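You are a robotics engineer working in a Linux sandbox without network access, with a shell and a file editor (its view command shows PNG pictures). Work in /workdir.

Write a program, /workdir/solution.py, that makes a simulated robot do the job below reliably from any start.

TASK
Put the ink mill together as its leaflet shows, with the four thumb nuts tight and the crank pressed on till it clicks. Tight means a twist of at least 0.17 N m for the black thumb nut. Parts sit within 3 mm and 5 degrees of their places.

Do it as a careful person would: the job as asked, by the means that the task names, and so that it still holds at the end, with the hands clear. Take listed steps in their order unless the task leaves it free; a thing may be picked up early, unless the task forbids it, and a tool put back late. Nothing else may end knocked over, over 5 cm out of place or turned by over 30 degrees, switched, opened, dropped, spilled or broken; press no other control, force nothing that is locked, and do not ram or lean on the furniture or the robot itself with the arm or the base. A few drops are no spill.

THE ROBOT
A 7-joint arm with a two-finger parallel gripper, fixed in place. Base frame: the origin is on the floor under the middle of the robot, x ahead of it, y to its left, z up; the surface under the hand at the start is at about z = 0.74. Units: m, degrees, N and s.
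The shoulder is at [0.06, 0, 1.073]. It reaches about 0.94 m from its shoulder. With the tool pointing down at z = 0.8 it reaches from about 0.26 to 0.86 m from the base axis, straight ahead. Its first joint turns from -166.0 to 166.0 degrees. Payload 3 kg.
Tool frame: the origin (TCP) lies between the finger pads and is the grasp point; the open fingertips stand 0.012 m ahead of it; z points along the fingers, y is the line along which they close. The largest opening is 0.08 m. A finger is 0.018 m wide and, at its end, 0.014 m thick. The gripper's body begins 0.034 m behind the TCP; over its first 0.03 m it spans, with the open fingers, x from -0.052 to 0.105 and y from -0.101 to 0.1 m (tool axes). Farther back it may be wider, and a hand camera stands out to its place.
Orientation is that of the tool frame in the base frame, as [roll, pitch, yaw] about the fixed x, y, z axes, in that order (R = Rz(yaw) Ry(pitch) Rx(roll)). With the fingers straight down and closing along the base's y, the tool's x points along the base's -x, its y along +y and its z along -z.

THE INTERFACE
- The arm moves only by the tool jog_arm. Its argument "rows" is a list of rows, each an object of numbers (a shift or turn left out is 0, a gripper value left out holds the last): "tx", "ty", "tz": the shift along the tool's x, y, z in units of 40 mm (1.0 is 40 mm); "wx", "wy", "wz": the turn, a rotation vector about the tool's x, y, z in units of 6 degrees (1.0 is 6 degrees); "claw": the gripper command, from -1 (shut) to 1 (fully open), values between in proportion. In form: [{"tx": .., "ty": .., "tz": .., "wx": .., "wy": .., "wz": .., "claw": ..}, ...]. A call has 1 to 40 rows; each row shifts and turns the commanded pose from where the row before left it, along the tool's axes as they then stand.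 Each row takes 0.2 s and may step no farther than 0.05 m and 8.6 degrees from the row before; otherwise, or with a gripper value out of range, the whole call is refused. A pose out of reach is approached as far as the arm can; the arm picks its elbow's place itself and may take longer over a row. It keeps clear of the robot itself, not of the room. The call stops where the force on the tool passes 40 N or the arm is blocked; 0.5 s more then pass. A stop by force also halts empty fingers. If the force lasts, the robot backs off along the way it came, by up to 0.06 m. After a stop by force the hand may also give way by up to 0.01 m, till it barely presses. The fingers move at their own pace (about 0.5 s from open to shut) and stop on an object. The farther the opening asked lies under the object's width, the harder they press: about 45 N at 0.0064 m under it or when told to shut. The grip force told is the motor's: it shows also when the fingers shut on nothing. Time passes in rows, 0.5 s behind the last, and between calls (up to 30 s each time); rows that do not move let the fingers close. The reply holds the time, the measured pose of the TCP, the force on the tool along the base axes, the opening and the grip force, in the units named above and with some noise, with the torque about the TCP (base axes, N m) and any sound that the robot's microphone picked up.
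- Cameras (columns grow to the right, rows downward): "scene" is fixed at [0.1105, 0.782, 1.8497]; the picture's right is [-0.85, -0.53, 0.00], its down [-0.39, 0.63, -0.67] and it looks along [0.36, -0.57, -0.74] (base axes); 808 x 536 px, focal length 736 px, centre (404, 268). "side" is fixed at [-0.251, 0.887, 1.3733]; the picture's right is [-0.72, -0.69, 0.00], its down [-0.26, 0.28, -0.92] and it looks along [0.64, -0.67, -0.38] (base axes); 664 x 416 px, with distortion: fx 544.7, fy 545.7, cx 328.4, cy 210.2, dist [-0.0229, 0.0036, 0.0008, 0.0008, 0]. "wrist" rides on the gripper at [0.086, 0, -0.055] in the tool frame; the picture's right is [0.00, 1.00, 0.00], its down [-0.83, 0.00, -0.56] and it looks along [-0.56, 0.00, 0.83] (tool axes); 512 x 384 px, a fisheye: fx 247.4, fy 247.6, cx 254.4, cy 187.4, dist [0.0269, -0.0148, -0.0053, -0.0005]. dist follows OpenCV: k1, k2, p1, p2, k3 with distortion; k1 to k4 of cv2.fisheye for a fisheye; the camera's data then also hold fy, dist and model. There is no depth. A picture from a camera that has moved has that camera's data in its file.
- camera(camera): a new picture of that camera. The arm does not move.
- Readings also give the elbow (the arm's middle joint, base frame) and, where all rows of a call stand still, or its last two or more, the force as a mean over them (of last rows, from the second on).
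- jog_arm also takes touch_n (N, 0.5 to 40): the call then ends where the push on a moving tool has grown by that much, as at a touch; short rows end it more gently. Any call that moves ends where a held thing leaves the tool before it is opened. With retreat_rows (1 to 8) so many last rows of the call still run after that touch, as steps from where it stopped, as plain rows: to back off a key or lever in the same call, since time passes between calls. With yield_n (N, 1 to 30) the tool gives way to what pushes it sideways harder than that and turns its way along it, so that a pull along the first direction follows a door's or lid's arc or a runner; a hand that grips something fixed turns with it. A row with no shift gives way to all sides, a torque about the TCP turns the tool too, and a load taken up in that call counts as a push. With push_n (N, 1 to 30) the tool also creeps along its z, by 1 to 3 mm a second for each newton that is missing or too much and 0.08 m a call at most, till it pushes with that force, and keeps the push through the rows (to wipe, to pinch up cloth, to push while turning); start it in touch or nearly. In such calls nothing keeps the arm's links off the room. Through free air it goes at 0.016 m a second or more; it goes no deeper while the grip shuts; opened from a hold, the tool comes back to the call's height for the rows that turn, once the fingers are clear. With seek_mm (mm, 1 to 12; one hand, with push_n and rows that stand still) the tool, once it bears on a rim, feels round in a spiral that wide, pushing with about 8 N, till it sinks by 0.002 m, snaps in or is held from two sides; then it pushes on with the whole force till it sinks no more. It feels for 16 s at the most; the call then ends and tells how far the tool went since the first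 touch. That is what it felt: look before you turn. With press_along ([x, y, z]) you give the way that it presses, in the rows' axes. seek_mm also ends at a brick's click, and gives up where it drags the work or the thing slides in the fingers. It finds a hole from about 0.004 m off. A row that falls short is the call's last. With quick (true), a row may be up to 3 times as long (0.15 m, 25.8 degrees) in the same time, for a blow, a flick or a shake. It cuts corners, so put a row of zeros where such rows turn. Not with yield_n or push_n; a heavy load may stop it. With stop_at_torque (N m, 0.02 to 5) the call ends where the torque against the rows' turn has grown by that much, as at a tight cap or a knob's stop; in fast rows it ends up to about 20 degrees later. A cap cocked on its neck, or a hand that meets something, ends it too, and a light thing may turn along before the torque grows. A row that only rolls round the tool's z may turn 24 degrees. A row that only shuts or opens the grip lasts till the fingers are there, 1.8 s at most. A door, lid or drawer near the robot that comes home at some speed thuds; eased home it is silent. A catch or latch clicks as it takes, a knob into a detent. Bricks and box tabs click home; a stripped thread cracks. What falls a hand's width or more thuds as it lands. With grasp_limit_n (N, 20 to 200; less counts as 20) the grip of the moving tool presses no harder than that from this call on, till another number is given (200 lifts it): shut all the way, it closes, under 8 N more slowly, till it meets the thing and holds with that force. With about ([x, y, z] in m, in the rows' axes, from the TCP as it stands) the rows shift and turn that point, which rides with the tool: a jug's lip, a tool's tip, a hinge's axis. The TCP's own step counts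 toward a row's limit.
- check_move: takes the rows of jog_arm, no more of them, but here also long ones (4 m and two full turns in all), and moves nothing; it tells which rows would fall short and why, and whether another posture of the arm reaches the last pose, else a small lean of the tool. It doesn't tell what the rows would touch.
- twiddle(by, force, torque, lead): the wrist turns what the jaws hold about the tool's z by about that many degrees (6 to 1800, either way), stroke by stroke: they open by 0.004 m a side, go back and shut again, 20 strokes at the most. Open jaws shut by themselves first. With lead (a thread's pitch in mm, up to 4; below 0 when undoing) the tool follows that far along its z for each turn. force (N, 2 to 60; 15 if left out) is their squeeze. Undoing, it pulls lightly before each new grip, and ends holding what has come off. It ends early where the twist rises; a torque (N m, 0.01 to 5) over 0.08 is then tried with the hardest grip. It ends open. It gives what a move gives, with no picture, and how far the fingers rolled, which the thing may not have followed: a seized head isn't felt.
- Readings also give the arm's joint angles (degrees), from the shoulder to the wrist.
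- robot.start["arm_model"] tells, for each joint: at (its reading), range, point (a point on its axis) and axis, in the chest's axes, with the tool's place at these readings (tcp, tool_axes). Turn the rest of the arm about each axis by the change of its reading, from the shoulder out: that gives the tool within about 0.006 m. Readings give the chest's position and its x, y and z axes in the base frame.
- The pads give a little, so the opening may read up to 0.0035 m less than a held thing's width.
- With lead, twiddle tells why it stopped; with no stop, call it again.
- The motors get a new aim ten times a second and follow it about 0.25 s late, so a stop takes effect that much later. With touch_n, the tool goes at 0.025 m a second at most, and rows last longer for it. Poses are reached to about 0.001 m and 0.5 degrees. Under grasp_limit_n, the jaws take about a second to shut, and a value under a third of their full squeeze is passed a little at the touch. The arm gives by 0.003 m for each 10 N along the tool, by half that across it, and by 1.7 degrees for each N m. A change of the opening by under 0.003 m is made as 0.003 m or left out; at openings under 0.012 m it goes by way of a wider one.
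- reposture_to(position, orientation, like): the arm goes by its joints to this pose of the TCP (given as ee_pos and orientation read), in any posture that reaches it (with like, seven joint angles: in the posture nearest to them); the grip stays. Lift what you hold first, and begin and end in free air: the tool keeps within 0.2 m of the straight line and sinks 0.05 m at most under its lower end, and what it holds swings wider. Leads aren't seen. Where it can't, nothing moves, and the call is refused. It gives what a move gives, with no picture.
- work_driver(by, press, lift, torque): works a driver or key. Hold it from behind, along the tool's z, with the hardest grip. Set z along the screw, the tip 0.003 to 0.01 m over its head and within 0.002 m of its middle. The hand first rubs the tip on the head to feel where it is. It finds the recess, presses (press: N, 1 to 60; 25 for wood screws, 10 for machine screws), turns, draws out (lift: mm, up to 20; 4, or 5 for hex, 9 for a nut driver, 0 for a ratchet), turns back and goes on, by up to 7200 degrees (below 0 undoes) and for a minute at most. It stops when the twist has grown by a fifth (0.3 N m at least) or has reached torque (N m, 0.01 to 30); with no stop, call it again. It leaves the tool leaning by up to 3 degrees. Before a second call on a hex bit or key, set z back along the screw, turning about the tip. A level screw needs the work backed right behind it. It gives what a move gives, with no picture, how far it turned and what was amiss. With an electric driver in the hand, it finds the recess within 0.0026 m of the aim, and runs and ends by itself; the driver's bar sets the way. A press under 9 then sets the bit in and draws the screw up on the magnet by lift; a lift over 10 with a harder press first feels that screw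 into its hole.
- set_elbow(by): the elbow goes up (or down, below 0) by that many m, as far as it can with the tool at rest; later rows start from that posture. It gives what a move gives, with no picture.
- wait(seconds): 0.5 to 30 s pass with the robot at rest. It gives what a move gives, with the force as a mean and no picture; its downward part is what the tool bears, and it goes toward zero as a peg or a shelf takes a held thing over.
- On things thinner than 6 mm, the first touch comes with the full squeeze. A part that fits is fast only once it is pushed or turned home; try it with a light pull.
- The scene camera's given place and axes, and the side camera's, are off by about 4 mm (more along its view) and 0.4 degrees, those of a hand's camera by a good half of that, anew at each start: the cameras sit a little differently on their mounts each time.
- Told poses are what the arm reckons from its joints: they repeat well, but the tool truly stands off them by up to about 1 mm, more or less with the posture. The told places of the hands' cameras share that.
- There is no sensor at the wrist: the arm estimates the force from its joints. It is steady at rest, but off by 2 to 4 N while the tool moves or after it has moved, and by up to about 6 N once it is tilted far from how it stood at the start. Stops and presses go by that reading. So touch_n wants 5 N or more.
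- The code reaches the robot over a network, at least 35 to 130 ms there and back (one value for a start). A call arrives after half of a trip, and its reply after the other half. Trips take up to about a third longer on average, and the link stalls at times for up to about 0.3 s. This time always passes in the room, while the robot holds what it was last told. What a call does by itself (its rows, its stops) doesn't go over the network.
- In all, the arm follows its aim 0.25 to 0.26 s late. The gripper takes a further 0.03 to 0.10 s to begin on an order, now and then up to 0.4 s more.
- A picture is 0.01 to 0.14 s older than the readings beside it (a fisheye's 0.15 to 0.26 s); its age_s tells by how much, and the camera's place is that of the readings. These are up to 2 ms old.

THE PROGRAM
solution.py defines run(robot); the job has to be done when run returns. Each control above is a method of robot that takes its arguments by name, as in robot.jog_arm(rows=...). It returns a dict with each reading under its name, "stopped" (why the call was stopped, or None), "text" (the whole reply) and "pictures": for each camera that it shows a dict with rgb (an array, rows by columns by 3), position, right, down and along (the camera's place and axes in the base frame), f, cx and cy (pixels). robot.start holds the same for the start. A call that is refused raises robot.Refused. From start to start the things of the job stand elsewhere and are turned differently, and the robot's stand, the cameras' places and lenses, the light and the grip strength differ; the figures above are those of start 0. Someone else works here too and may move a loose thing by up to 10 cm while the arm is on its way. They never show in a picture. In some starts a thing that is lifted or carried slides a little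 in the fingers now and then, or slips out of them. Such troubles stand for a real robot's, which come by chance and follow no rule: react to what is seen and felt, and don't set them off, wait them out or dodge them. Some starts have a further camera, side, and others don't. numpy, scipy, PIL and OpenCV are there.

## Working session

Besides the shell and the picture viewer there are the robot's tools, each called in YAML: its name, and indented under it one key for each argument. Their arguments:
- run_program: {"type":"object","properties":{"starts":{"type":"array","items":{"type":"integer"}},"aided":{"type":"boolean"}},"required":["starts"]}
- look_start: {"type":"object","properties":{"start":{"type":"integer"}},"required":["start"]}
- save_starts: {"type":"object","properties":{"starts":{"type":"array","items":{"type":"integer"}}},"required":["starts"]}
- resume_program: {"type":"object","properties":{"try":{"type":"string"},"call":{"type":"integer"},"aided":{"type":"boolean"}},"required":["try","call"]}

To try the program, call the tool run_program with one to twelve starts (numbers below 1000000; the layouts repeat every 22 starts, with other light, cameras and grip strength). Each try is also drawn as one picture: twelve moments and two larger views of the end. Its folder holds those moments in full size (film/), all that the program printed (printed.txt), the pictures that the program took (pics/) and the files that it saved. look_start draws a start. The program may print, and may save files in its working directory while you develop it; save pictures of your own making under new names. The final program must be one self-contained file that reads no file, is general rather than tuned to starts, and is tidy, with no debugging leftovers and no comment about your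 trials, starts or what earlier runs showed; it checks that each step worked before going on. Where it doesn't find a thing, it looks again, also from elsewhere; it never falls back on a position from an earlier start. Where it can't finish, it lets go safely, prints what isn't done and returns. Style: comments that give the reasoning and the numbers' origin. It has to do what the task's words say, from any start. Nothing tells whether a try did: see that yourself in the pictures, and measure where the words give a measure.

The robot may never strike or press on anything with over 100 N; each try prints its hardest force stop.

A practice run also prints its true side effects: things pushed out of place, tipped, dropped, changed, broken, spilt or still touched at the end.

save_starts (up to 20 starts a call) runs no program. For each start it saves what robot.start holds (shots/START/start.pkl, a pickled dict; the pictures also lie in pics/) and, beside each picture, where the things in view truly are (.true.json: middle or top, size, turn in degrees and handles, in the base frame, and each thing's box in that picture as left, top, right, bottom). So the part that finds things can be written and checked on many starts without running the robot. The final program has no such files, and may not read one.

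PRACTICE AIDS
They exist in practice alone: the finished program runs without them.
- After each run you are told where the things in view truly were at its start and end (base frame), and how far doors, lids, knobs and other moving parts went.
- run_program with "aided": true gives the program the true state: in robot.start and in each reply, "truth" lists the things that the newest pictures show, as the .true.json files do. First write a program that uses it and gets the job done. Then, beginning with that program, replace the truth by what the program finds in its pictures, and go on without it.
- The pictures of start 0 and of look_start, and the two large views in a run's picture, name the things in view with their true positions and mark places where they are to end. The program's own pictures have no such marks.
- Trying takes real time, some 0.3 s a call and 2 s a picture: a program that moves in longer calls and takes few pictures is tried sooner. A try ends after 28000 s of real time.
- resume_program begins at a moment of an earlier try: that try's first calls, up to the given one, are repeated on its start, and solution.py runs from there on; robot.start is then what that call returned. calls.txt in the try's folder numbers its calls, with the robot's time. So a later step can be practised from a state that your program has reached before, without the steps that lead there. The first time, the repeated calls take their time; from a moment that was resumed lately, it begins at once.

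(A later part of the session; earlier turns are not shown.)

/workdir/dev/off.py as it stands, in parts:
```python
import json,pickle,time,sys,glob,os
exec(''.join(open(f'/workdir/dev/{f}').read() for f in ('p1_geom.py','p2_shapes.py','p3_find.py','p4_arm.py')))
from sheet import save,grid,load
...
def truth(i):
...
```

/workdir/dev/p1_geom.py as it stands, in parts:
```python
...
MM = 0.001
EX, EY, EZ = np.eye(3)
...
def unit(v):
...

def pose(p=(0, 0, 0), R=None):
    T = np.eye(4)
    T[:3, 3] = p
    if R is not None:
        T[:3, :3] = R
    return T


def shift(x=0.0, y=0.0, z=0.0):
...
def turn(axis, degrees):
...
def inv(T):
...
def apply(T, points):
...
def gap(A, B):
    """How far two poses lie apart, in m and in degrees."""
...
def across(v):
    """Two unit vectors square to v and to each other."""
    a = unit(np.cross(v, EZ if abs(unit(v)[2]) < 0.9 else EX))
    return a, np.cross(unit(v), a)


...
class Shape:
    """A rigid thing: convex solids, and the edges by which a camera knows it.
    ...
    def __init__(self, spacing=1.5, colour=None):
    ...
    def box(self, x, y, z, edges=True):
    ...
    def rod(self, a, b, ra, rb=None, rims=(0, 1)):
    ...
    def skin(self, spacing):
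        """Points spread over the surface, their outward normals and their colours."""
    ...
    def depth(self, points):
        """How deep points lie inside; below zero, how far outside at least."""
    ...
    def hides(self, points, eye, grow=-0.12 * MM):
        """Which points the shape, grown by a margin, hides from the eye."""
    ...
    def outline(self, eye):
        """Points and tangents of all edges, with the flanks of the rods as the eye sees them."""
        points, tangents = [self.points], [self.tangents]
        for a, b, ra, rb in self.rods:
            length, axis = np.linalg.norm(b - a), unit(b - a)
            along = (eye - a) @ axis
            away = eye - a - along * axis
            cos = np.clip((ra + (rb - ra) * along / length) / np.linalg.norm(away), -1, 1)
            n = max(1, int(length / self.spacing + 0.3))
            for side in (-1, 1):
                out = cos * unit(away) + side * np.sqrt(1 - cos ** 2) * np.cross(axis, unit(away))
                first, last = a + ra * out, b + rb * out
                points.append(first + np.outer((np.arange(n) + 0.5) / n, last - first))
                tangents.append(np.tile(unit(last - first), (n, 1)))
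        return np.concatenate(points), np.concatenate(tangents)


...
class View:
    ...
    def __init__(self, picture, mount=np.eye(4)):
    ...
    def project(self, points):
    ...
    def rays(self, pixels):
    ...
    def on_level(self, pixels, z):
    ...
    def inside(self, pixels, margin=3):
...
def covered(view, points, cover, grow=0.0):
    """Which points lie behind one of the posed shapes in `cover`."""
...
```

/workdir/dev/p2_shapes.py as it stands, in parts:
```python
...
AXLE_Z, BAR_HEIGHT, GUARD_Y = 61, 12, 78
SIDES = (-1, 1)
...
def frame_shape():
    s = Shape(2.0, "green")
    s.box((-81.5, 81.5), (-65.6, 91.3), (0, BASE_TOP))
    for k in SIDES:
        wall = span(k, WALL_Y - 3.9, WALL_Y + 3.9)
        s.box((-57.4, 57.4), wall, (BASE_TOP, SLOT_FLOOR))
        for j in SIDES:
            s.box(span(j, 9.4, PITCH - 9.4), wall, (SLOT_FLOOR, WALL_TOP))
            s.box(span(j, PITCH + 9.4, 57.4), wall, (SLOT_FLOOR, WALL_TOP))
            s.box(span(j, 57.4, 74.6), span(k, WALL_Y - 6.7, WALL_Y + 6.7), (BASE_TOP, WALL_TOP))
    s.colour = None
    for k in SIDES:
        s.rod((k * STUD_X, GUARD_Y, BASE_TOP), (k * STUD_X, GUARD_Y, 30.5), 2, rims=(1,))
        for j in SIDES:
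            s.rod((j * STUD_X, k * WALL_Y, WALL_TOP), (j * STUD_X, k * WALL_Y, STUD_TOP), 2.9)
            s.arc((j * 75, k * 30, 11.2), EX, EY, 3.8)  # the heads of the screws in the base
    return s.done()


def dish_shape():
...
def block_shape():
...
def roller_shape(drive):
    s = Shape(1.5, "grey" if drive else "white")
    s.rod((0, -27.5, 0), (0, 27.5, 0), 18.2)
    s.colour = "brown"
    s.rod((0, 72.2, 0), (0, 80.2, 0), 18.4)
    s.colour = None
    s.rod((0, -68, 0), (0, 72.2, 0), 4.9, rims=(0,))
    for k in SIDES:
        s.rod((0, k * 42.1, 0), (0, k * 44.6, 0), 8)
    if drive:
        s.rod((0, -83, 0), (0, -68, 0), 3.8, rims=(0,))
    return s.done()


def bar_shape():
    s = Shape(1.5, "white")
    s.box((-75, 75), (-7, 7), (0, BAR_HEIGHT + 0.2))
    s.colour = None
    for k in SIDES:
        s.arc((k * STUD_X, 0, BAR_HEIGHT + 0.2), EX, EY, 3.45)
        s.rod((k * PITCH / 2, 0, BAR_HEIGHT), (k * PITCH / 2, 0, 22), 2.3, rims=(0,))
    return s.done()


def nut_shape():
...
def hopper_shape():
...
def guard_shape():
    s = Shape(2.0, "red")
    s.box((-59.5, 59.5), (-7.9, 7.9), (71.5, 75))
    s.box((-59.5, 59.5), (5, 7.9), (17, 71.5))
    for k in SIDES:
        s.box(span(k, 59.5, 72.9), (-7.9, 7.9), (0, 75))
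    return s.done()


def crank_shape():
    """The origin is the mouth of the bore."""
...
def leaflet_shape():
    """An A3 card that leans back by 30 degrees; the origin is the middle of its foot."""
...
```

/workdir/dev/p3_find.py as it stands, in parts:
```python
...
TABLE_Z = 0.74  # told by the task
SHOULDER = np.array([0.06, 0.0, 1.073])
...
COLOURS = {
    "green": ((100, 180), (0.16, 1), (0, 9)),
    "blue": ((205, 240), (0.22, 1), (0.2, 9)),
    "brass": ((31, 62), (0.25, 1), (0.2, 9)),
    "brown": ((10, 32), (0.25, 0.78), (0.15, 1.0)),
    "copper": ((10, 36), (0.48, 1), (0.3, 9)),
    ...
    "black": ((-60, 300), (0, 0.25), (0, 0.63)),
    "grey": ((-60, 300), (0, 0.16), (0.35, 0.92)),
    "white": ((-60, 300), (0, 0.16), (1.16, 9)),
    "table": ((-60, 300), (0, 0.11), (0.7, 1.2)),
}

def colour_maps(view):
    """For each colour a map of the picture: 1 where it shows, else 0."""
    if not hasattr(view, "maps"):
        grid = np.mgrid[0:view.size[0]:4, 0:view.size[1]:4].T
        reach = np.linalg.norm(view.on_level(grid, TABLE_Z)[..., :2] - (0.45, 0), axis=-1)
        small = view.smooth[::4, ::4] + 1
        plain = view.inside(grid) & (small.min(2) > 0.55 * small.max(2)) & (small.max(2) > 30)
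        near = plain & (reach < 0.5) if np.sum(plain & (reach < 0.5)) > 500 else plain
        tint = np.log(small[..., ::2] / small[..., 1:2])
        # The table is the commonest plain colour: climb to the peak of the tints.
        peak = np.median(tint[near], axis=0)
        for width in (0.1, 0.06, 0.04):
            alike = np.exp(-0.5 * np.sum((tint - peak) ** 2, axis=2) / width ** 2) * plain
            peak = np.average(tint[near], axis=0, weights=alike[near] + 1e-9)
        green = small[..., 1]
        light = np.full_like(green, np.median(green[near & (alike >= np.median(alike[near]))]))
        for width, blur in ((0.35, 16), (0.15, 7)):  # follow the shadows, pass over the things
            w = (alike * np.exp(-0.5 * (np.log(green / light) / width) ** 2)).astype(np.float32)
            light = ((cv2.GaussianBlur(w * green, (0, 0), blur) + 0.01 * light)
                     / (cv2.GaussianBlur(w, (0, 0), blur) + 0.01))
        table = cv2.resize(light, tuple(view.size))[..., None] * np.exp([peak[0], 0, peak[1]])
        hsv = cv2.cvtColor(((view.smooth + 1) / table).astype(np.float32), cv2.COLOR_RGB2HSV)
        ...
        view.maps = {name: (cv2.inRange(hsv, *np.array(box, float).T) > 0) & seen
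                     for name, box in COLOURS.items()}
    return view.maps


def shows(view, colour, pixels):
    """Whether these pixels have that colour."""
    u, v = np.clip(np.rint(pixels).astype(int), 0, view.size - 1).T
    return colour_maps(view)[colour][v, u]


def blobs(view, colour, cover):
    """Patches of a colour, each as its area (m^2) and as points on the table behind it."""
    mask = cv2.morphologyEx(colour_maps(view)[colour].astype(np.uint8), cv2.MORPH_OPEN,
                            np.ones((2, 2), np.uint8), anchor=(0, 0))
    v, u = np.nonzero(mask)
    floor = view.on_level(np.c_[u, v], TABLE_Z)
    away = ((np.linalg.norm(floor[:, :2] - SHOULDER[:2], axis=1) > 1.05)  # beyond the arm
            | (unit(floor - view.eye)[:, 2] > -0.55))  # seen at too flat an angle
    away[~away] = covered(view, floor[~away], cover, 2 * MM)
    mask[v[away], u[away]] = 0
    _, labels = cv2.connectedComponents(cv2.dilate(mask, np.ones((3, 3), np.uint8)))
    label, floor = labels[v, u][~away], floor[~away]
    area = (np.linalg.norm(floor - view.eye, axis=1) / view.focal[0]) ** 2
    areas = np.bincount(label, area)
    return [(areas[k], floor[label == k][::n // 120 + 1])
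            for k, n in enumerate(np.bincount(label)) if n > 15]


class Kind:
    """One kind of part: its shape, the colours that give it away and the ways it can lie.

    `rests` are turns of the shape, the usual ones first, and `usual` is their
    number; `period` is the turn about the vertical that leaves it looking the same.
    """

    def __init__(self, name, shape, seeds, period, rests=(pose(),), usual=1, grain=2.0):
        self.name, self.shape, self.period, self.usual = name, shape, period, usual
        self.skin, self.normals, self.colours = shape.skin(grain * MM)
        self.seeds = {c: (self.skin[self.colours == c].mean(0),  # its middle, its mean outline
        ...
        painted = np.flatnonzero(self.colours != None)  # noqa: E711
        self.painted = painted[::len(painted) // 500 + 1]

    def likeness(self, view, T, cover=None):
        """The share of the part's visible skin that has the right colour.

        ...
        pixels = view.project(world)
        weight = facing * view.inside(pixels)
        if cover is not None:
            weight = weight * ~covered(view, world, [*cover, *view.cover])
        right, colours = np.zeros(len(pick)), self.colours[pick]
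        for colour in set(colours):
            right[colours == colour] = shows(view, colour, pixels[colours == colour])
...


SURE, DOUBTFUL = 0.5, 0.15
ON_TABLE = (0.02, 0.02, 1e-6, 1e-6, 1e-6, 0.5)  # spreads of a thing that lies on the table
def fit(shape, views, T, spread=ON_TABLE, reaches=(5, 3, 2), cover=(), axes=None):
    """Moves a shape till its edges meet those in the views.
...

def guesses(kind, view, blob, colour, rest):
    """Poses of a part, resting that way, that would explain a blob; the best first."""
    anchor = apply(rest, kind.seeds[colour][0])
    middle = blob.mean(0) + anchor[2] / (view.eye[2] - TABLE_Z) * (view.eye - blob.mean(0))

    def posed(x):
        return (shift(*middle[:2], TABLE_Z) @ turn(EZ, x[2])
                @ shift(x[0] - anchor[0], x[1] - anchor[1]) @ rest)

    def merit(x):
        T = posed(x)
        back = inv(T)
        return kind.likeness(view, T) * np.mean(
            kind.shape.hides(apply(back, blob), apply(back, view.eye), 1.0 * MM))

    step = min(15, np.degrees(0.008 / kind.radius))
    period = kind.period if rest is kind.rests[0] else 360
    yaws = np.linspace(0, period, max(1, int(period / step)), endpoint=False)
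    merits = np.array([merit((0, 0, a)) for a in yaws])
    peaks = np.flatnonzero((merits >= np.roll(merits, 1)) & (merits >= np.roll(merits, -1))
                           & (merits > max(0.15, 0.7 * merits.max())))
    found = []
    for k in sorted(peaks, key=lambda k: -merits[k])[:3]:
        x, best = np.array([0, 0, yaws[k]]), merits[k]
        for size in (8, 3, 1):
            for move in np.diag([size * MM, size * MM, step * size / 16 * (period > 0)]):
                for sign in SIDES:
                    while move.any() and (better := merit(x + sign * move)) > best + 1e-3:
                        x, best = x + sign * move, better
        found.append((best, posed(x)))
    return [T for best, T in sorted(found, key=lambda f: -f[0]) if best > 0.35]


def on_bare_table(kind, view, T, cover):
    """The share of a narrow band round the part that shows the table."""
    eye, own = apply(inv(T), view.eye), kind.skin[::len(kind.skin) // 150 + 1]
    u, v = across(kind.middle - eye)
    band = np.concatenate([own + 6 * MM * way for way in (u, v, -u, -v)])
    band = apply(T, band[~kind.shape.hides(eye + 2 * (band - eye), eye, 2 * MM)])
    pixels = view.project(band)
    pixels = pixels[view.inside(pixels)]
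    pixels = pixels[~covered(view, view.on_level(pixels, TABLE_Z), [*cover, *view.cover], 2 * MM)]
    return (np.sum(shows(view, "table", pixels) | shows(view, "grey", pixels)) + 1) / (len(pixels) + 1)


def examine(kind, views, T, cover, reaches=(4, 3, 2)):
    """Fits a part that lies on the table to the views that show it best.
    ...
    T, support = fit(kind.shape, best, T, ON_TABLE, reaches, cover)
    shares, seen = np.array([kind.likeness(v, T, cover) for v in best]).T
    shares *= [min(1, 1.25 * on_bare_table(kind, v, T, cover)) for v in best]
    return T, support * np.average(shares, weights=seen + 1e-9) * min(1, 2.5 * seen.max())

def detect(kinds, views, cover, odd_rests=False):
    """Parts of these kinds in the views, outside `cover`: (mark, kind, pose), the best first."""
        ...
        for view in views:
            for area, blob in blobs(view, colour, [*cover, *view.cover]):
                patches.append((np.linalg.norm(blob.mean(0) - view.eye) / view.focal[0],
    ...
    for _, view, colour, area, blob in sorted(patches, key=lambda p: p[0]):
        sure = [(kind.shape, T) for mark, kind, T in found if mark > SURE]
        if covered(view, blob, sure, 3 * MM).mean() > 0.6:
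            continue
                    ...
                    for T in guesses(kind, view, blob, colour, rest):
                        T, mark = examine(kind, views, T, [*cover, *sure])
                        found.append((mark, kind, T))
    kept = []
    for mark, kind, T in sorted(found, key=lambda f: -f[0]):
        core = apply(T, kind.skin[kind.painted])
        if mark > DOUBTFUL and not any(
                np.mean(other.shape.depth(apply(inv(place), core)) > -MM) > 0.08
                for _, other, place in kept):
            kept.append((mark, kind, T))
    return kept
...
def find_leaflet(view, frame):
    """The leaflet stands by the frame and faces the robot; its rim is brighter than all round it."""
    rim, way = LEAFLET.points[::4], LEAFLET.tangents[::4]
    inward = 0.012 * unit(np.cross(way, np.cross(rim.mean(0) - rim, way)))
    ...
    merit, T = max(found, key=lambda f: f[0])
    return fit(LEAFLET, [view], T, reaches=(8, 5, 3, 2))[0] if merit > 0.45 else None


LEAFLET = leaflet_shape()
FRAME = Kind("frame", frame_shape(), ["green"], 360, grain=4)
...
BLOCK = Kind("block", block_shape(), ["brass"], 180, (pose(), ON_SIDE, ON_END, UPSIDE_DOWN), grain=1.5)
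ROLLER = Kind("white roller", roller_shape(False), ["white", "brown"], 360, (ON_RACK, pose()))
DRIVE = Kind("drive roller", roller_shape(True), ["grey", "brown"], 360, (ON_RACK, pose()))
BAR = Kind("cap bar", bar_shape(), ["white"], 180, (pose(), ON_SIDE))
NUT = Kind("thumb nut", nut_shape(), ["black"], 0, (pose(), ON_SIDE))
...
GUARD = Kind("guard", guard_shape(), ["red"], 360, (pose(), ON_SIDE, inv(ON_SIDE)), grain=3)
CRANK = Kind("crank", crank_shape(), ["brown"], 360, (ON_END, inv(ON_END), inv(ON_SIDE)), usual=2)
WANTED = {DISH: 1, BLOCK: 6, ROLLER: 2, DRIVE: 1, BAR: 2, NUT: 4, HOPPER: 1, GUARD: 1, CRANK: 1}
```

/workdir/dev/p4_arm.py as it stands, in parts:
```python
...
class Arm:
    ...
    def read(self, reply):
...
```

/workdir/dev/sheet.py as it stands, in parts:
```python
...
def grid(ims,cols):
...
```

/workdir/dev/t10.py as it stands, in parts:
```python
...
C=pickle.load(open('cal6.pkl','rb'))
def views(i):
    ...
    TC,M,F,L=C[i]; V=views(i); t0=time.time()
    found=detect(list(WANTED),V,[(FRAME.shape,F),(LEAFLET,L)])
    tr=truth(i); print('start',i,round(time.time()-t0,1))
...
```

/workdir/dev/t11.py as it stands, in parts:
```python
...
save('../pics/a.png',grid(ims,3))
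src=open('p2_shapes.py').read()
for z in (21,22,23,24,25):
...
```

```bash
cd /workdir/dev; python - <<'E'
s=open('p2_shapes.py').read()
s=s.replace("(5, 7.9), (17, 71.5)","(5.2, 7.9), (24.3, 71.5)")
s=s.replace('''    s = Shape(1.5, "white")
    s.box((-75, 75), (-7, 7), (0, BAR_HEIGHT + 0.2))
    s.colour = None
''','''    s = Shape(1.5, "shiny")
    s.box((-75, 75), (-7, 7), (0, BAR_HEIGHT + 0.2))
    s.colour = None
''')
s=s.replace('"grey" if drive else "white"','"dull" if drive else "white"')
s=s.replace('''    s.colour = None
    s.rod((0, 0, 0), (0, -19, 0), 9)''','''    s.colour = "steel"
    s.rod((0, 0, 0), (0, -19, 0), 9)''')
open('p2_shapes.py','w').write(s)
s=open('p3_find.py').read()
s=s.replace('''    "grey": ((-60, 300), (0, 0.16), (0.35, 0.92)),
    "white": ((-60, 300), (0, 0.16), (1.16, 9)),
    "table": ((-60, 300), (0, 0.11), (0.7, 1.2)),
''','''    "white": ((-60, 300), (0, 0.18), (1.16, 9)),
    "shiny": ((-60, 300), (0, 0.18), (1.12, 9)),  # steel that faces up
    "steel": ((-60, 300), (0, 0.2), (0, 9)),
    "dull": ((-60, 300), (0, 0.2), (0, 1.3)),
    "table": ((-60, 300), (0, 0.12), (0.62, 1.2)),
''')
s=s.replace('''                     for name, box in COLOURS.items()}
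    return view.maps
''','''                     for name, box in COLOURS.items()}
        behind = covered(view, view.eye + view.rays(grid).reshape(-1, 3), view.cover, MM)
        view.maps["open"] = seen & (cv2.resize(np.float32(behind).reshape(grid.shape[:2]),
                                               tuple(view.size)) == 0)
    return view.maps


def edge_maps(view):
    """For each of eight directions, how steep an edge runs across it near each pixel, 0 to 1."""
    if not hasattr(view, "slopes"):
        gx, gy = (cv2.Sobel(view.smooth, -1, *d, scale=0.125) for d in ((1, 0), (0, 1)))
        view.slopes = []
        for a in np.arange(8) * np.pi / 8:
            along, over = (np.sqrt(((gx * c + gy * s) ** 2).sum(2))
                           for c, s in ((np.cos(a), np.sin(a)), (-np.sin(a), np.cos(a))))
            slope = np.maximum(over - along, 0).astype(np.float32)
            view.slopes.append(cv2.blur(cv2.dilate(slope / (slope + 8), np.ones((3, 3))), (3, 3)))
        view.slopes = np.array(view.slopes)
    return view.slopes
''')
s=s.replace('''        weight = facing * view.inside(pixels)
        if cover is not None:
            weight = weight * ~covered(view, world, [*cover, *view.cover])
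        right, colours = np.zeros(len(pick)), self.colours[pick]
''','''        weight = facing * view.inside(pixels) * (
            shows(view, "open", pixels) if cover is None
            else ~covered(view, world, [*cover, *view.cover]))
        right, colours = np.zeros(len(pick)), self.colours[pick]
        colours[(colours == "shiny") & (self.normals[pick] @ T[2, :3] < 0.8)] = "steel"
''')
s=s.replace('''        return kind.likeness(view, T) * np.mean(
            kind.shape.hides(apply(back, blob), apply(back, view.eye), 1.0 * MM))
''','''        eye = apply(back, view.eye)
        points, tangents = (a[::len(a) // 150 + 1] for a in kind.shape.outline(eye))
        at = view.project(apply(T, points))
        way = view.project(apply(T, points + MM * tangents)) - at
        u, v = np.clip(np.rint(at).astype(int), 0, view.size - 1).T
        steep = edge_maps(view)[np.rint(np.arctan2(way[:, 1], way[:, 0]) * 8 / np.pi).astype(int) % 8, v, u]
        return (kind.likeness(view, T) * np.mean(kind.shape.hides(apply(back, blob), eye, 1.5 * MM))
                * steep.mean())
''')
s=s.replace("(merits > max(0.15, 0.7 * merits.max())))","(merits > max(0.03, 0.7 * merits.max())))").replace("if best > 0.35]","if best > 0.1]")
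s=s.replace('''(np.sum(shows(view, "table", pixels) | shows(view, "grey", pixels)) + 1)''','''(np.sum(shows(view, "dull", pixels)) + 1)''')
s=s.replace('''    shares, seen = np.array([kind.likeness(v, T, cover) for v in best]).T
''','''    if any(overlap(kind, T, shape, place) for shape, place in cover):
        return T, 0.0
    shares, seen = np.array([kind.likeness(v, T, cover) for v in best]).T
''').replace("min(1, 2.5 * seen.max())","min(1, 1.7 * seen.max())")
s=s.replace('''def examine(''','''def overlap(kind, T, shape, place):
    """Whether a part at T would lie inside another thing."""
    T = inv(place) @ T
    return (np.linalg.norm(apply(T, kind.middle) - shape.middle) < kind.radius + shape.radius
            and np.mean(shape.depth(apply(T, kind.skin[kind.painted])) > 0) > 0.05)


def examine(''')
s=s.replace('''        core = apply(T, kind.skin[kind.painted])
        if mark > DOUBTFUL and not any(
                np.mean(other.shape.depth(apply(inv(place), core)) > -MM) > 0.08
                for _, other, place in kept):
''','''        if mark > DOUBTFUL and not any(overlap(kind, T, other.shape, place)
                                       or gap(T, place)[0] < 0.008 for _, other, place in kept):
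''')
s=s.replace('["grey", "brown"]','["brown"]').replace('["white", "brown"]','["white"]').replace('bar_shape(), ["white"]','bar_shape(), ["shiny"]')
s=s.replace("if mark > SURE]","if mark > SURE]").replace("SURE, DOUBTFUL = 0.5, 0.15","SURE, DOUBTFUL = 0.55, 0.2")
s=s.replace('''    mask = cv2.morphologyEx(colour_maps(view)[colour].astype(np.uint8), cv2.MORPH_OPEN,''','''    maps = colour_maps(view)
    mask = cv2.morphologyEx(np.uint8(maps[colour] & maps["open"]), cv2.MORPH_OPEN,''')
s=s.replace("blobs(view, colour, [*cover, *view.cover])","blobs(view, colour, cover)")
open('p3_find.py','w').write(s)
E
python -m cProfile -s cumtime t10.py 1 | head -42 | grep -v built-in & python t10.py 2 4 5 6 10 > /tmp/o2; wait; cat /tmp/o2
```

```text
start 1 18.1
   dish 1 0.61:0.5/-1
   block 6 0.91:0.2/-0 0.88:1.3/-1 0.87:1.4/-1 0.84:1.3/1 0.83:1.3/1 0.72:2.0/-1
   white roller 2 0.64:0.8/-1 0.63:2.3/-1
   drive roller 1 0.64:0.8/-0
   cap bar 2 0.92:0.7/-0 0.78:0.3/-0
   thumb nut 4 0.80:1.2/0 0.70:([-0.19  0.26]) 0.61:0.6/0 0.59:([-0.13  0.25]) 0.25:([ 0.06 -0.16]) 0.20:([ 0.13 -0.17])
   hopper 1 0.88:1.6/-0 0.38:([0.1  0.59])
   guard 1 0.70:0.6/179
   crank 1 0.54:([-0.22 -0.04])
         16830706 function calls (16815755 primitive calls) in 18.704 seconds

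   Ordered by: cumulative time

   ncalls  tottime  percall  cumtime  percall filename:lineno(function)
        1    0.001    0.001   18.704   18.704 t10.py:1(<module>)
        1    0.008    0.008   18.146   18.146 <string>:752(detect)
      157    0.037    0.000   10.886    0.069 <string>:672(guesses)
    10139    0.280    0.000   10.807    0.001 <string>:681(merit)
      280    0.014    0.000    6.532    0.023 <string>:730(examine)
    11720    1.257    0.000    6.256    0.001 <string>:170(outline)
      280    0.023    0.000    5.013    0.018 <string>:651(fit)
     1581    0.945    0.001    4.160    0.003 <string>:280(__init__)
    11640    0.662    0.000    2.791    0.000 <string>:623(likeness)
    24488    1.769    0.000    2.755    0.000 <string>:156(hides)
    82185    0.817    0.000    2.708    0.000 numeric.py:1556(cross)
   648536    1.780    0.000    1.780    0.000 {method 'reduce' of 'numpy.ufunc' objects}
   246677    0.460    0.000    1.714    0.000 numeric.py:1482(moveaxis)
   338327    0.951    0.000    1.612    0.000 <string>:15(unit)
     3935    0.130    0.000    1.458    0.000 <string>:259(covered)
       56    0.003    0.000    1.328    0.024 __init__.py:1(<module>)
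    38270    0.038    0.000    1.110    0.000 <string>:225(project)
   493730    0.676    0.000    1.065    0.000 numeric.py:1420(normalize_axis_tuple)
   382691    0.125    0.000    1.061    0.000 {method 'sum' of 'numpy.ndarray' objects}
    49864    0.623    0.000    0.963    0.000 <string>:213(pixels)
   382691    0.084    0.000    0.936    0.000 _methods.py:49(_sum)
    10139    0.027    0.000    0.785    0.000 <string>:566(edge_maps)
      840    0.081    0.000    0.760    0.001 <string>:341(solve)
      240    0.347    0.001    0.720    0.003 <string>:572(<genexpr>)
   205642    0.641    0.000    0.668    0.000 <string>:40(apply)
     5880    0.034    0.000    0.607    0.000 <string>:664(misses)
start 2 14.7
   dish 1 0.65:4.4/-2
   block 6 0.83:2.7/0 0.80:1.9/3 0.75:2.1/0 0.70:3.1/1 0.70:0.9/0 0.60:2.7/-1 0.30:([ 0.03 -0.2 ])
   white roller 2 0.56:2.7/-1 0.56:3.7/-1
   drive roller 1 0.43:2.7/1 0.28:([-0.07  0.65])
   cap bar 2 0.83:0.9/-0 0.79:2.4/-1 0.26:([ 0.15 -0.2 ])
   thumb nut 4 0.77:2.1/0 0.75:2.4/0 0.70:([-0.24  0.35]) 0.67:([0.02 0.28]) 0.22:([-0.   -0.17])
   hopper 1 0.85:2.5/0 0.31:([0.11 0.6 ])
   guard 1 0.87:2.0/-1
   crank 1 0.48:([-0.2 -0. ]) 0.38:([-0.16  0.55])
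start 4 12.2
   dish 1 0.69:1.4/0
   block 6 0.88:1.4/-0 0.85:0.3/-0 0.85:1.7/-0 0.76:1.7/-1 0.76:3.2/1 0.71:0.5/0
   white roller 2 0.59:0.9/-1 0.59:1.7/-1
   drive roller 1 0.56:2.0/0 0.25:([-0.08  0.63]) 0.22:([ 0.11 -0.14])
   cap bar 2 0.87:1.4/0 0.81:1.5/0 0.31:([ 0.16 -0.04]) 0.25:([0.16 0.55])
   thumb nut 4 0.74:1.4/0 0.71:([-0.19  0.14]) 0.68:([-0.22  0.25]) 0.55:1.7/0
   hopper 1 0.71:3.1/-0 0.26:([0.1  0.59])
   guard 1 0.77:1.4/-1
   crank 1 0.57:([-0.17 -0.05]) 0.26:([-0.16  0.49])
start 5 13.4
   dish 1 0.71:2.2/0
   block 6 0.87:0.4/0 0.85:1.9/0 0.83:1.1/0 0.81:1.6/0 0.78:0.9/-0 0.66:1.2/-0
   white roller 2 0.60:1.1/0 0.57:0.2/-1
   drive roller 1 0.54:0.2/-1 0.28:([0.11 0.64]) 0.27:([ 0.1  -0.26]) 0.23:([-0.05  0.65]) 0.22:([0.14 0.49])
   cap bar 2 0.90:0.8/0 0.76:0.9/-0 0.31:([0.17 0.54]) 0.26:([ 0.16 -0.21])
   thumb nut 4 0.61:([-0.21  0.04]) 0.58:2.5/0 0.50:([-0.21  0.09]) 0.43:0.7/0
   hopper 1 0.81:0.2/-0 0.37:([0.1  0.59])
   guard 1 0.82:1.5/-0
   crank 1 0.62:([-0.18 -0.3 ]) 0.35:([0.1  0.47]) 0.27:([0.04 0.46]) 0.25:([0.14 0.18])
start 6 14.0
   dish 1 0.59:1.3/-1
   block 6 0.86:1.0/-0 0.80:1.2/0 0.78:0.6/-0 0.78:1.9/-0 0.76:1.6/1 0.75:2.3/-3
   white roller 2 0.72:1.7/-0 0.63:1.5/-0
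   drive roller 1 0.68:1.4/-0 0.22:([-0.07  0.65])
   cap bar 2 0.85:1.6/-0 0.78:1.0/-0 0.26:([0.16 0.55])
   thumb nut 4 0.76:([0.05 0.26]) 0.76:([-0.22  0.21]) 0.55:1.7/0
   hopper 1 0.92:1.1/-0 0.32:([0.1 0.6])
   guard 1 0.92:1.6/180
   crank 1 0.48:([-0.17 -0.29])
start 10 17.4
   dish 1 0.57:2.4/-1
   block 6 0.80:2.0/-0 0.75:2.2/1 0.75:3.2/-0 0.74:1.6/-2 0.65:0.8/-1 0.59:0.6/2 0.21:([ 0.09 -0.16])
   white roller 2 0.52:2.8/-1 0.46:2.3/-1
   drive roller 1 0.53:1.3/0 0.30:([-0.07  0.65])
   cap bar 2 0.83:1.9/0 0.81:1.6/-1
   thumb nut 4 0.70:0.7/0 0.64:1.7/0 0.63:([0.05 0.16]) 0.62:([0.01 0.29])
   hopper 1 0.89:2.0/-0 0.32:([0.1 0.6])
   guard 1 0.96:2.0/-1
   crank 1 0.65:([-0.14 -0.25]) 0.22:([ 0.17 -0.13])
```

```bash
cd /workdir/dev; python - <<'E'
s=open('p1_geom.py').read()
s=s.replace('''def pose(p=''','''def cross(a, b):
    return np.array([a[1] * b[2] - a[2] * b[1], a[2] * b[0] - a[0] * b[2], a[0] * b[1] - a[1] * b[0]])


def pose(p=''',1)
s=s.replace("a = unit(np.cross(v, EZ if abs(unit(v)[2]) < 0.9 else EX))\n    return a, np.cross(unit(v), a)","a = unit(cross(v, EZ if abs(unit(v)[2]) < 0.9 else EX))\n    return a, cross(unit(v), a)")
s=s.replace("np.cross(axis, unit(away))","cross(axis, unit(away))")
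open('p1_geom.py','w').write(s)
s=open('p3_find.py').read()
a=s.index('def blobs('); b=s.index('class Kind')
s=s[:a]+'''def blobs(view, colour, cover):
    """Patches of a colour, each as its area (m^2) and as points on the table behind it.

    The patches are taken a second time without their thin parts, which may
    join a thing to a shadow or to its neighbour.
    """
    maps, found = colour_maps(view), []
    v, u = np.nonzero(maps[colour] & maps["open"])
    floor = view.on_level(np.c_[u, v], TABLE_Z)
    keep = np.flatnonzero((np.linalg.norm(floor[:, :2] - SHOULDER[:2], axis=1) < 1.05)  # in reach
                          & (unit(floor - view.eye)[:, 2] < -0.55))  # not seen at too flat an angle
    keep = keep[~covered(view, floor[keep], cover, 2 * MM)]
    v, u, floor = v[keep], u[keep], floor[keep]
    area = (np.linalg.norm(floor - view.eye, axis=1) / view.focal[0]) ** 2
    mask = np.zeros(view.rgb.shape[:2], np.uint8)
    mask[v, u] = 1
    for thin in (3, 11):
        disc = cv2.getStructuringElement(cv2.MORPH_ELLIPSE, (thin, thin))
        core = cv2.dilate(cv2.morphologyEx(mask, cv2.MORPH_OPEN, disc), np.ones((3, 3), np.uint8))
        label = cv2.connectedComponents(core)[1][v, u]
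        for k in np.flatnonzero(np.bincount(label, minlength=1) > 15):
            size, blob = area[label == k].sum(), floor[label == k]
            if k and not any(np.linalg.norm(blob.mean(0) - b.mean(0)) < 0.004 for _, b in found):
                found.append((size, blob[::len(blob) // 120 + 1]))
    return found


'''+s[b:]
a=s.index('def guesses('); b=s.index('def on_bare_table')
s=s[:a]+'''def guesses(kind, view, blob, colour, rest):
    """Poses of a part, resting that way, that would explain a blob; the best first."""
    anchor = apply(rest, kind.seeds[colour][0])
    middle = blob.mean(0) + anchor[2] / (view.eye[2] - TABLE_Z) * (view.eye - blob.mean(0))

    def posed(x):
        return (shift(*middle[:2], TABLE_Z) @ turn(EZ, x[2])
                @ shift(x[0] - anchor[0], x[1] - anchor[1]) @ rest)

    @functools.lru_cache(maxsize=None)
    def outline(yaw):
        eye = apply(inv(posed((0, 0, yaw))), view.eye)
        points, tangents = (a[::len(a) // 150 + 1] for a in kind.shape.outline(eye))
        return np.array([points, points + MM * tangents])

    def merit(x):
        T = posed(x)
        at, beyond = view.project(apply(T, outline(round(x[2], -1))))
        way = np.rint(np.arctan2(*(beyond - at).T[::-1]) * 8 / np.pi).astype(int) % 8
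        u, v = np.clip(np.rint(at).astype(int), 0, view.size - 1).T
        return (edge_maps(view)[way, v, u].mean() * kind.likeness(view, T)
                * covered(view, blob, [(kind.shape, T)], 1.5 * MM).mean())

    step = min(15, np.degrees(0.008 / kind.radius))
    period = kind.period if rest is kind.rests[0] else 360
    yaws = np.linspace(0, period, max(1, int(period / step)), endpoint=False)
    merits = np.array([merit((0, 0, a)) for a in yaws])
    peaks = np.flatnonzero((merits >= np.roll(merits, 1)) & (merits >= np.roll(merits, -1))
                           & (merits > max(0.05, 0.7 * merits.max())))
    found = []
    for k in sorted(peaks, key=lambda k: -merits[k])[:3]:
        x, best = np.array([0, 0, yaws[k]]), merits[k]
        for size in (6, 2):
            for move in np.diag([size * MM, size * MM, step * size / 12 * (period > 0)]):
                for sign in SIDES:
                    while move.any() and (better := merit(x + sign * move)) > best + 1e-3:
                        x, best = x + sign * move, better
        found.append((best, posed(x)))
    return [T for best, T in sorted(found, key=lambda f: -f[0]) if best > 0.1]


'''+s[b:]
s=s.replace("def examine(kind, views, T, cover, reaches=(4, 3, 2)):","def examine(kind, views, T, cover, reaches=(5, 3, 2)):")
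i=s.index('LEAFLET = leaflet_shape()')
s=s[:i].rstrip()+'\n'
s=s.replace('''    def __init__(self, name, shape, seeds, period, rests=(pose(),), usual=1, grain=2.0):
        self.name, self.shape, self.period, self.usual = name, shape, period, usual
''','''    def __init__(self, name, shape, seeds, period, rests=(pose(),), usual=1, holds=(), grain=2.0):
        self.name, self.shape, self.period, self.usual = name, shape, period, usual
        self.holds = [(np.array(at) * MM, axis, width * MM) for at, axis, width in holds]
''').replace('''    number; `period` is the turn about the vertical that leaves it looking the same.
''','''    number; `period` is the turn about the vertical that leaves it looking the
    same. A hold is a place for the TCP, the line of closing and the width there.
''').replace('''        self.painted = painted[::len(painted) // 500 + 1]
''','''        self.painted = painted[::len(painted) // 500 + 1]
        self.points = np.r_[shape.skin(4 * MM)[0], shape.corners]  # what the hand may not touch
''')
s+='''

def round_holds(z, width):
    return [((0, 0, z), turn(EZ, a)[:3, 0], width) for a in range(0, 180, 30)]


# The heights of the holds keep the fingertips (12 mm beyond the TCP) above
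# what lies round the part in the mill: ribs, collars, the cap bars.
ON_SIDE, ON_END, UPSIDE_DOWN, ON_RACK = turn(EX, 90), turn(EY, 90), turn(EX, 180), shift(z=5.3 * MM)
LEAFLET = Kind("leaflet", leaflet_shape(), [], 360, grain=10)
FRAME = Kind("frame", frame_shape(), ["green"], 360, grain=4)
DISH = Kind("dish", dish_shape(), ["blue"], 180, (pose(), UPSIDE_DOWN), holds=[
    ((0, 0, 20), EX, 54), *[((0, k * 38.7, 18), EY, 2.5) for k in SIDES],
    *[((k * 25.7, 0, 18), EX, 2.5) for k in SIDES]])
BLOCK = Kind("bearing block", block_shape(), ["brass"], 180, (pose(), ON_SIDE, ON_END, UPSIDE_DOWN),
             holds=[((0, 0, 15), EY, 14.8), ((0, 0, 14), EX, 25.8)], grain=1.5)
ROLLER = Kind("white roller", roller_shape(False), ["white"], 360, (ON_RACK, pose()),
              holds=[((0, 4, 4), EX, 36.4), ((0, 0, 21.5), EY, 55)])
DRIVE = Kind("drive roller", roller_shape(True), ["brown"], 360, (ON_RACK, pose()),
             holds=[((0, 0, 21.5), EY, 55), ((0, 4, 4), EX, 36.4)])
BAR = Kind("cap bar", bar_shape(), ["shiny"], 180, (pose(), ON_SIDE), holds=[
    ((0, 0, 15.5), EY, 14), *[((k * 42, 0, 14), EY, 14) for k in SIDES], ((0, 0, 6), EZ, 12)])
NUT = Kind("thumb nut", nut_shape(), ["black"], 0, (pose(), ON_SIDE), holds=round_holds(14.5, 23.8))
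HOPPER = Kind("hopper", hopper_shape(), ["copper"], 180, (pose(), turn(EY, 112), UPSIDE_DOWN),
              holds=round_holds(33, 42))
GUARD = Kind("guard", guard_shape(), ["red"], 360, (pose(), ON_SIDE, inv(ON_SIDE)), grain=3, holds=[
    ((0, 0, 75), EY, 15.8), *[((k * 62, 0, 70), EY, 15.8) for k in SIDES],
    *[((k * 66.2, 0, 12), EX, 13.4) for k in SIDES]])
CRANK = Kind("crank", crank_shape(), ["brown"], 360, (ON_END, inv(ON_END), inv(ON_SIDE)), usual=2,
             holds=[((0, -16, 0), EZ, 18), ((0, -25, -40), EZ, 14.6), ((0, -3, -24), EY, 5.5)])
WANTED = {DISH: 1, BLOCK: 6, ROLLER: 2, DRIVE: 1, BAR: 2, NUT: 4, HOPPER: 1, GUARD: 1, CRANK: 1}
'''
s=s.replace("LEAFLET.points[::4], LEAFLET.tangents[::4]","LEAFLET.shape.points[::4], LEAFLET.shape.tangents[::4]").replace("fit(LEAFLET, [view]","fit(LEAFLET.shape, [view]")
open('p3_find.py','w').write(s)
E
sed -i 's/(LEAFLET,L)/(LEAFLET.shape,L)/' t10.py; python t10.py 1 2 4 & python t10.py 5 6 10 > /tmp/o2; wait; cat /tmp/o2
```

```text
start 1 13.5
   dish 1 0.60:0.5/-1
   bearing block 6 0.91:0.2/-0 0.88:1.3/-1 0.86:1.5/-1 0.84:1.3/1 0.83:1.2/0 0.78:1.8/-2
   white roller 2 0.64:0.8/-1 0.62:2.3/-1
   drive roller 1 0.64:0.8/-0 0.26:([-0.07  0.64]) 0.22:([ 0.04 -0.27]) 0.20:([-0.2  -0.05])
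   cap bar 2 0.78:0.3/-0 0.55:([-0.14 -0.03])
   thumb nut 4 0.80:1.2/0 0.71:([-0.19  0.26]) 0.61:0.6/0 0.58:([-0.13  0.25]) 0.26:([ 0.13 -0.17])
   hopper 1 0.88:1.6/-0 0.39:([0.1  0.59])
   guard 1 0.69:0.6/179
   crank 1 0.53:([-0.22 -0.04]) 0.24:([ 0.18 -0.12]) 0.21:([-0.11  0.46])
start 2 13.9
   dish 1 0.63:4.3/-1
   bearing block 6 0.82:2.7/0 0.79:1.9/2 0.75:2.1/0 0.73:2.6/1 0.70:0.9/0 0.61:2.5/-0 0.30:([ 0.03 -0.2 ]) 0.25:([ 0.1  -0.19])
   white roller 2 0.56:3.6/-1 0.55:2.7/-1
   drive roller 1 0.43:2.7/0 0.21:([-0.01  0.67]) 0.21:([-0.05  0.63])
   cap bar 2 0.84:0.9/-1 0.78:2.5/-1
   thumb nut 4 0.77:2.1/0 0.74:2.4/0 0.70:([-0.24  0.35]) 0.66:([0.02 0.28]) 0.23:([-0.   -0.17])
   hopper 1 0.85:2.5/0 0.33:([0.1  0.59])
   guard 1 0.79:2.2/-1
   crank 1 0.48:([-0.2 -0. ]) 0.38:([-0.16  0.55]) 0.23:([ 0.17 -0.11])
start 4 10.8
   dish 1 0.69:1.3/0
   bearing block 6 0.88:1.4/-0 0.85:0.4/-0 0.84:1.6/0 0.76:1.7/-1 0.75:3.2/1 0.70:0.5/0 0.23:([ 0.07 -0.19])
   white roller 2 0.59:0.9/-1 0.59:1.7/-1
   drive roller 1 0.57:2.1/-0 0.23:([-0.07  0.66]) 0.22:([ 0.12 -0.13])
   cap bar 2 0.87:1.4/0 0.81:1.5/0 0.24:([0.16 0.55])
   thumb nut 4 0.74:1.4/0 0.71:([-0.19  0.14]) 0.69:([-0.22  0.25]) 0.54:1.7/0 0.22:([ 0.02 -0.17])
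   hopper 1 0.71:3.1/-0 0.28:([0.1 0.6])
   guard 1 0.77:1.5/-1
   crank 1 0.56:([-0.17 -0.05]) 0.23:([-0.17  0.55])
start 5 12.9
   dish 1 0.70:2.2/0
   bearing block 6 0.87:0.4/0 0.86:1.9/0 0.83:1.1/0 0.81:1.6/0 0.78:0.9/-0 0.66:1.2/-0
   white roller 2 0.60:1.1/0 0.57:0.2/-1
   drive roller 1 0.54:0.2/-1 0.30:([ 0.04 -0.27]) 0.29:([-0.07  0.64]) 0.23:([-0.16 -0.32]) 0.22:([0.14 0.47]) 0.21:([ 0.11 -0.26])
   cap bar 2 0.90:0.8/0 0.76:0.9/-0
   thumb nut 4 0.60:([-0.21  0.04]) 0.57:2.5/0 0.51:([-0.21  0.09]) 0.44:0.7/0 0.30:([ 0.01 -0.17])
   hopper 1 0.80:0.2/-0 0.37:([0.1  0.59])
   guard 1 0.82:1.5/-0
   crank 1 0.62:([-0.18 -0.3 ]) 0.35:([0.09 0.47]) 0.26:([0.04 0.45]) 0.25:([ 0.18 -0.15])
start 6 15.2
   dish 1 0.40:3.6/-1
   bearing block 6 0.86:1.0/-0 0.80:1.2/0 0.78:0.6/-0 0.77:1.9/-0 0.76:1.6/0 0.76:2.3/-0
   white roller 2 0.72:1.7/-0 0.63:1.5/-0
   drive roller 1 0.68:1.4/-0 0.21:([-0.06  0.67])
   cap bar 2 0.78:1.0/-0 0.62:([-0.12  0.12]) 0.25:([0.16 0.55])
   thumb nut 4 0.80:1.5/0 0.76:([-0.22  0.21]) 0.76:([0.05 0.26]) 0.54:1.7/0
   hopper 1 0.92:1.1/-0 0.31:([0.1 0.6])
   guard 1 0.91:1.6/180
   crank 1 0.47:([-0.16 -0.29]) 0.22:([ 0.13 -0.15])
start 10 17.5
   dish 1 0.54:4.7/-0
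   bearing block 6 0.80:2.0/-0 0.76:3.1/-0 0.75:2.2/1 0.74:1.7/-2 0.66:0.7/-1 0.58:0.6/2 0.22:([ 0.09 -0.16])
   white roller 2 0.52:2.9/-2 0.45:2.3/-1
   drive roller 1 0.53:1.3/0 0.31:([-0.06  0.64]) 0.23:([0.13 0.5 ])
   cap bar 2 0.83:1.9/0 0.81:1.6/-1
   thumb nut 4 0.66:0.8/0 0.65:1.7/0 0.62:([0.05 0.16]) 0.62:([0.01 0.29])
   hopper 1 0.89:2.0/-0 0.31:([0.1 0.6])
   guard 1 0.95:2.0/-1
   crank 1 0.64:([-0.14 -0.25])
```

```bash
cd /workdir/dev; python - <<'E'
s=open('p3_find.py').read()
s=s.replace('''    """Patches of a colour, each as its area (m^2) and as points on the table behind it.
''','''    """Patches of a colour: the area (m^2), points on the table behind it, whether it is cut off.
''')
s=s.replace('''    mask[v, u] = 1
''','''    mask[v, u] = 1
    border = cv2.erode(np.uint8(maps["open"]), np.ones((5, 5), np.uint8))[v, u] == 0
''')
s=s.replace("for _, b in found):\n                found.append((size, blob[::len(blob) // 120 + 1]))","for _, b, _ in found):\n                found.append((size, blob[::len(blob) // 120 + 1], border[label == k].any()))")
s=s.replace('''            for area, blob in blobs(view, colour, cover):
                patches.append((np.linalg.norm(blob.mean(0) - view.eye) / view.focal[0],
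                                view, colour, area, blob))''','''            for area, blob, cut in blobs(view, colour, cover):
                pixel = np.linalg.norm(blob.mean(0) - view.eye) / view.focal[0]
                patches.append(((cut, pixel), view, colour, area, blob))''')
s=s.replace("3 * MM).mean() > 0.6:","3 * MM).mean() > 0.85:")
s=s.replace('''                        T, mark = examine(kind, views, T, [*cover, *sure])
''','''                        others = [other for other in sure if not overlap(kind, T, *other)]
                        T, mark = examine(kind, views, T, [*cover, *others])
''')
open('p3_find.py','w').write(s)
E
python t10.py 1 2 4 | grep -E "start|bar|dish|nut" & python t10.py 5 6 10 | grep -E "start|bar|dish|nut" > /tmp/o2; wait; cat /tmp/o2
```

```text
start 1 14.2
   dish 1 0.60:0.6/-1
   cap bar 2 0.92:0.7/-0 0.78:0.3/-0
   thumb nut 4 0.80:1.2/0 0.71:([-0.19  0.26]) 0.61:0.6/0 0.58:([-0.13  0.25]) 0.26:([ 0.13 -0.17])
start 2 16.5
   dish 1 0.62:4.3/-1
   cap bar 2 0.84:0.9/-1 0.78:2.5/-1 0.21:([ 0.15 -0.2 ])
   thumb nut 4 0.77:2.1/0 0.74:2.4/0 0.70:([-0.24  0.35]) 0.66:([0.02 0.28]) 0.23:([-0.   -0.17])
start 4 11.9
   dish 1 0.69:1.3/0
   cap bar 2 0.87:1.4/0 0.81:1.5/0 0.24:([0.16 0.55])
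   thumb nut 4 0.74:1.4/0 0.71:([-0.19  0.14]) 0.69:([-0.22  0.25]) 0.54:1.7/0 0.22:([ 0.02 -0.17])
start 5 14.5
   dish 1 0.70:2.2/0
   cap bar 2 0.90:0.8/0 0.76:0.9/-0
   thumb nut 4 0.60:([-0.21  0.04]) 0.57:2.5/0 0.51:([-0.21  0.09]) 0.44:0.7/0 0.30:([ 0.01 -0.17]) 0.21:([ 0.14 -0.17])
start 6 18.2
   dish 1 0.40:3.6/-1
   cap bar 2 0.78:1.0/-0 0.62:([-0.12  0.12]) 0.25:([0.16 0.55])
   thumb nut 4 0.80:1.5/0 0.76:([-0.22  0.21]) 0.76:([0.05 0.26]) 0.54:1.7/0
start 10 21.4
   dish 1 0.54:4.7/-0
   cap bar 2 0.83:1.9/0 0.81:1.6/-1
   thumb nut 4 0.73:0.7/0 0.65:1.7/0 0.62:([0.05 0.16]) 0.62:([0.01 0.29])
```

```bash
cd /workdir/dev; python - <<'E'
s=open('p3_find.py').read()
s=s.replace('''    border = cv2.erode(np.uint8(maps["open"]), np.ones((5, 5), np.uint8))[v, u] == 0
''','''    border = cv2.dilate(np.uint8(~maps["open"] | (maps[colour] & (mask == 0))),
                        np.ones((5, 5), np.uint8))[v, u] > 0
''')
open('p3_find.py','w').write(s)
E
cat > t11.py <<'E'
from t10 import *
i=6;V=views(i); TC,M,F,L=C[i]; cov=[(FRAME.shape,F),(LEAFLET.shape,L)]
print([apply(inv(F),T[:3,3]) for k,T in truth(i) if k is BAR])
for n,v in enumerate(V):
    for area,blob,cut in blobs(v,'shiny',cov):
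        p=apply(inv(F),blob.mean(0))
        if np.hypot(p[0]+.12,p[1]-.1)<0.1:
            print(n,p,round(area/BAR.seeds['shiny'][1],2),cut,[(apply(inv(F),U[:3,3])*1000,round(m,2)) for U,m in (examine(BAR,V,T,cov) for T in guesses(BAR,v,blob,'shiny',BAR.rests[0]))])
E
python t11.py
```

```text
[array([-0.15,  0.11,  0.  ]), array([-0.03,  0.26,  0.  ])]
0 [-0.15  0.11  0.  ] 0.96 False [(array([-148.09,  103.89,    0.07]), np.float64(0.85))]
0 [-0.12  0.13  0.  ] 0.32 False [(array([-116.21,  122.12,    0.06]), np.float64(0.62))]
0 [-0.16  0.11  0.  ] 0.21 False [(array([-148.09,  103.89,    0.07]), np.float64(0.85))]
0 [-0.2   0.08  0.  ] 0.23 False [(array([-172.36,   89.98,    0.07]), np.float64(0.55))]
1 [-0.09  0.14  0.  ] 0.13 True [(array([-91.15, 136.26,   0.05]), np.float64(0.07)), (array([-94.46, 139.29,   0.05]), np.float64(0.03))]
2 [-0.17  0.11  0.  ] 0.79 True [(array([-148.08,  103.89,    0.07]), np.float64(0.85)), (array([-148.09,  103.89,    0.07]), np.float64(0.85))]
2 [-0.09  0.15  0.  ] 0.03 True [(array([-81.14, 149.97,   0.05]), np.float64(0.16))]
3 [-0.13  0.13  0.  ] 0.43 True [(array([-116.2 ,  122.13,    0.06]), np.float64(0.62))]
3 [-0.19  0.09  0.  ] 0.11 True [(array([-148.09,  103.89,    0.07]), np.float64(0.85)), (array([-168.94,   91.94,    0.07]), np.float64(0.57))]
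4 [-0.12  0.13  0.  ] 0.57 True [(array([-116.32,  122.06,    0.06]), np.float64(0.62))]
4 [-0.14  0.11  0.  ] 0.11 True [(array([-148.09,  103.89,    0.07]), np.float64(0.85))]
4 [-0.11  0.13  0.  ] 0.34 False [(array([-116.16,  122.15,    0.06]), np.float64(0.62))]
5 [-0.13  0.11  0.  ] 0.68 True [(array([-148.1 ,  103.88,    0.07]), np.float64(0.85))]
5 [-0.15  0.1   0.  ] 0.23 False [(array([-151.54,  101.9 ,    0.07]), np.float64(0.73))]
5 [-0.11  0.12  0.  ] 0.31 False [(array([-120.63,  119.57,    0.06]), np.float64(0.59))]
6 [-0.14  0.09  0.  ] 0.8 False [(array([-148.08,  103.89,    0.07]), np.float64(0.85)), (array([-148.09,  103.89,    0.07]), np.float64(0.85))]
7 [-0.15  0.1   0.  ] 0.84 False [(array([-148.08,  103.89,    0.07]), np.float64(0.85))]
7 [-0.18  0.09  0.  ] 0.27 False [(array([-148.09,  103.89,    0.07]), np.float64(0.85))]
8 [-0.2   0.09  0.  ] 0.16 True [(array([-185.4 ,   82.97,    0.08]), np.float64(0.4))]
```

```bash
cd /workdir/dev; python - <<'E'
s=open('p3_find.py').read()
s=s.replace("np.mean(shape.depth(apply(T, kind.skin[kind.painted])) > 0) > 0.05)","np.mean(shape.depth(apply(T, kind.core)) > 0) > 0.05)")
s=s.replace('''        self.points = np.r_[shape.skin''','''        self.core = (self.skin - 1.5 * MM * self.normals)[self.painted]
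        self.points = np.r_[shape.skin''')
s=s.replace('''        if mark > DOUBTFUL and not any(overlap(kind, T, other.shape, place)
                                       or gap(T, place)[0] < 0.008 for _, other, place in kept):''','''        if mark > DOUBTFUL and not any(overlap(kind, T, k.shape, place) for _, k, place in kept):''')
open('p3_find.py','w').write(s)
E
python t10.py 6 | grep -E "start|bar|dish|nut" & python t10.py 1 | grep -E "start|bar|dish|nut" > /tmp/o2; wait; cat /tmp/o2
```

```text
start 6 15.7
   dish 1 0.40:3.6/-1
   cap bar 2 0.78:1.0/-0 0.62:([-0.12  0.12]) 0.25:([0.16 0.55])
   thumb nut 4 0.80:1.5/0 0.76:([-0.22  0.21]) 0.76:([0.05 0.26]) 0.54:1.7/0
start 1 16.3
   dish 1 0.60:0.6/-1
   cap bar 2 0.92:0.7/-0 0.78:0.3/-0
   thumb nut 4 0.80:1.2/0 0.71:([-0.19  0.26]) 0.61:0.6/0 0.58:([-0.13  0.25])
```

```bash
cd /workdir/dev; cat > t11.py <<'E'
from t10 import *
import off
i=6;V=views(i); TC,M,F,L=C[i]; cov=[(FRAME.shape,F),(LEAFLET.shape,L)]
ex=off.examine
def spy(kind,views,T,cover):
    r=ex(kind,views,T,cover); p=apply(inv(F),r[0][:3,3])
    if np.hypot(p[0]+.12,p[1]-.1)<0.1: print(kind.name,p*1000,r[1],len(cover))
    return r
off.examine=spy
for m,k,T in detect([BAR,ROLLER],V,cov): print(m,k.name,apply(inv(F),T[:3,3]))
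E
python t11.py
```

```text
white roller [-115.72  115.57   23.75] 0.08064343469242385 2
cap bar [-116.21  122.12    0.06] 0.6173380996710902 2
cap bar [-172.36   89.98    0.07] 0.5509045688731112 4
0.7809028997685395 cap bar [-0.03  0.26  0.  ]
0.7219877541436109 white roller [-0.02 -0.21  0.02]
0.6282113456850551 white roller [ 0.1  -0.17  0.02]
0.6173380996710902 cap bar [-0.12  0.12  0.  ]
0.25180781267689833 cap bar [0.16 0.55 0.  ]
```

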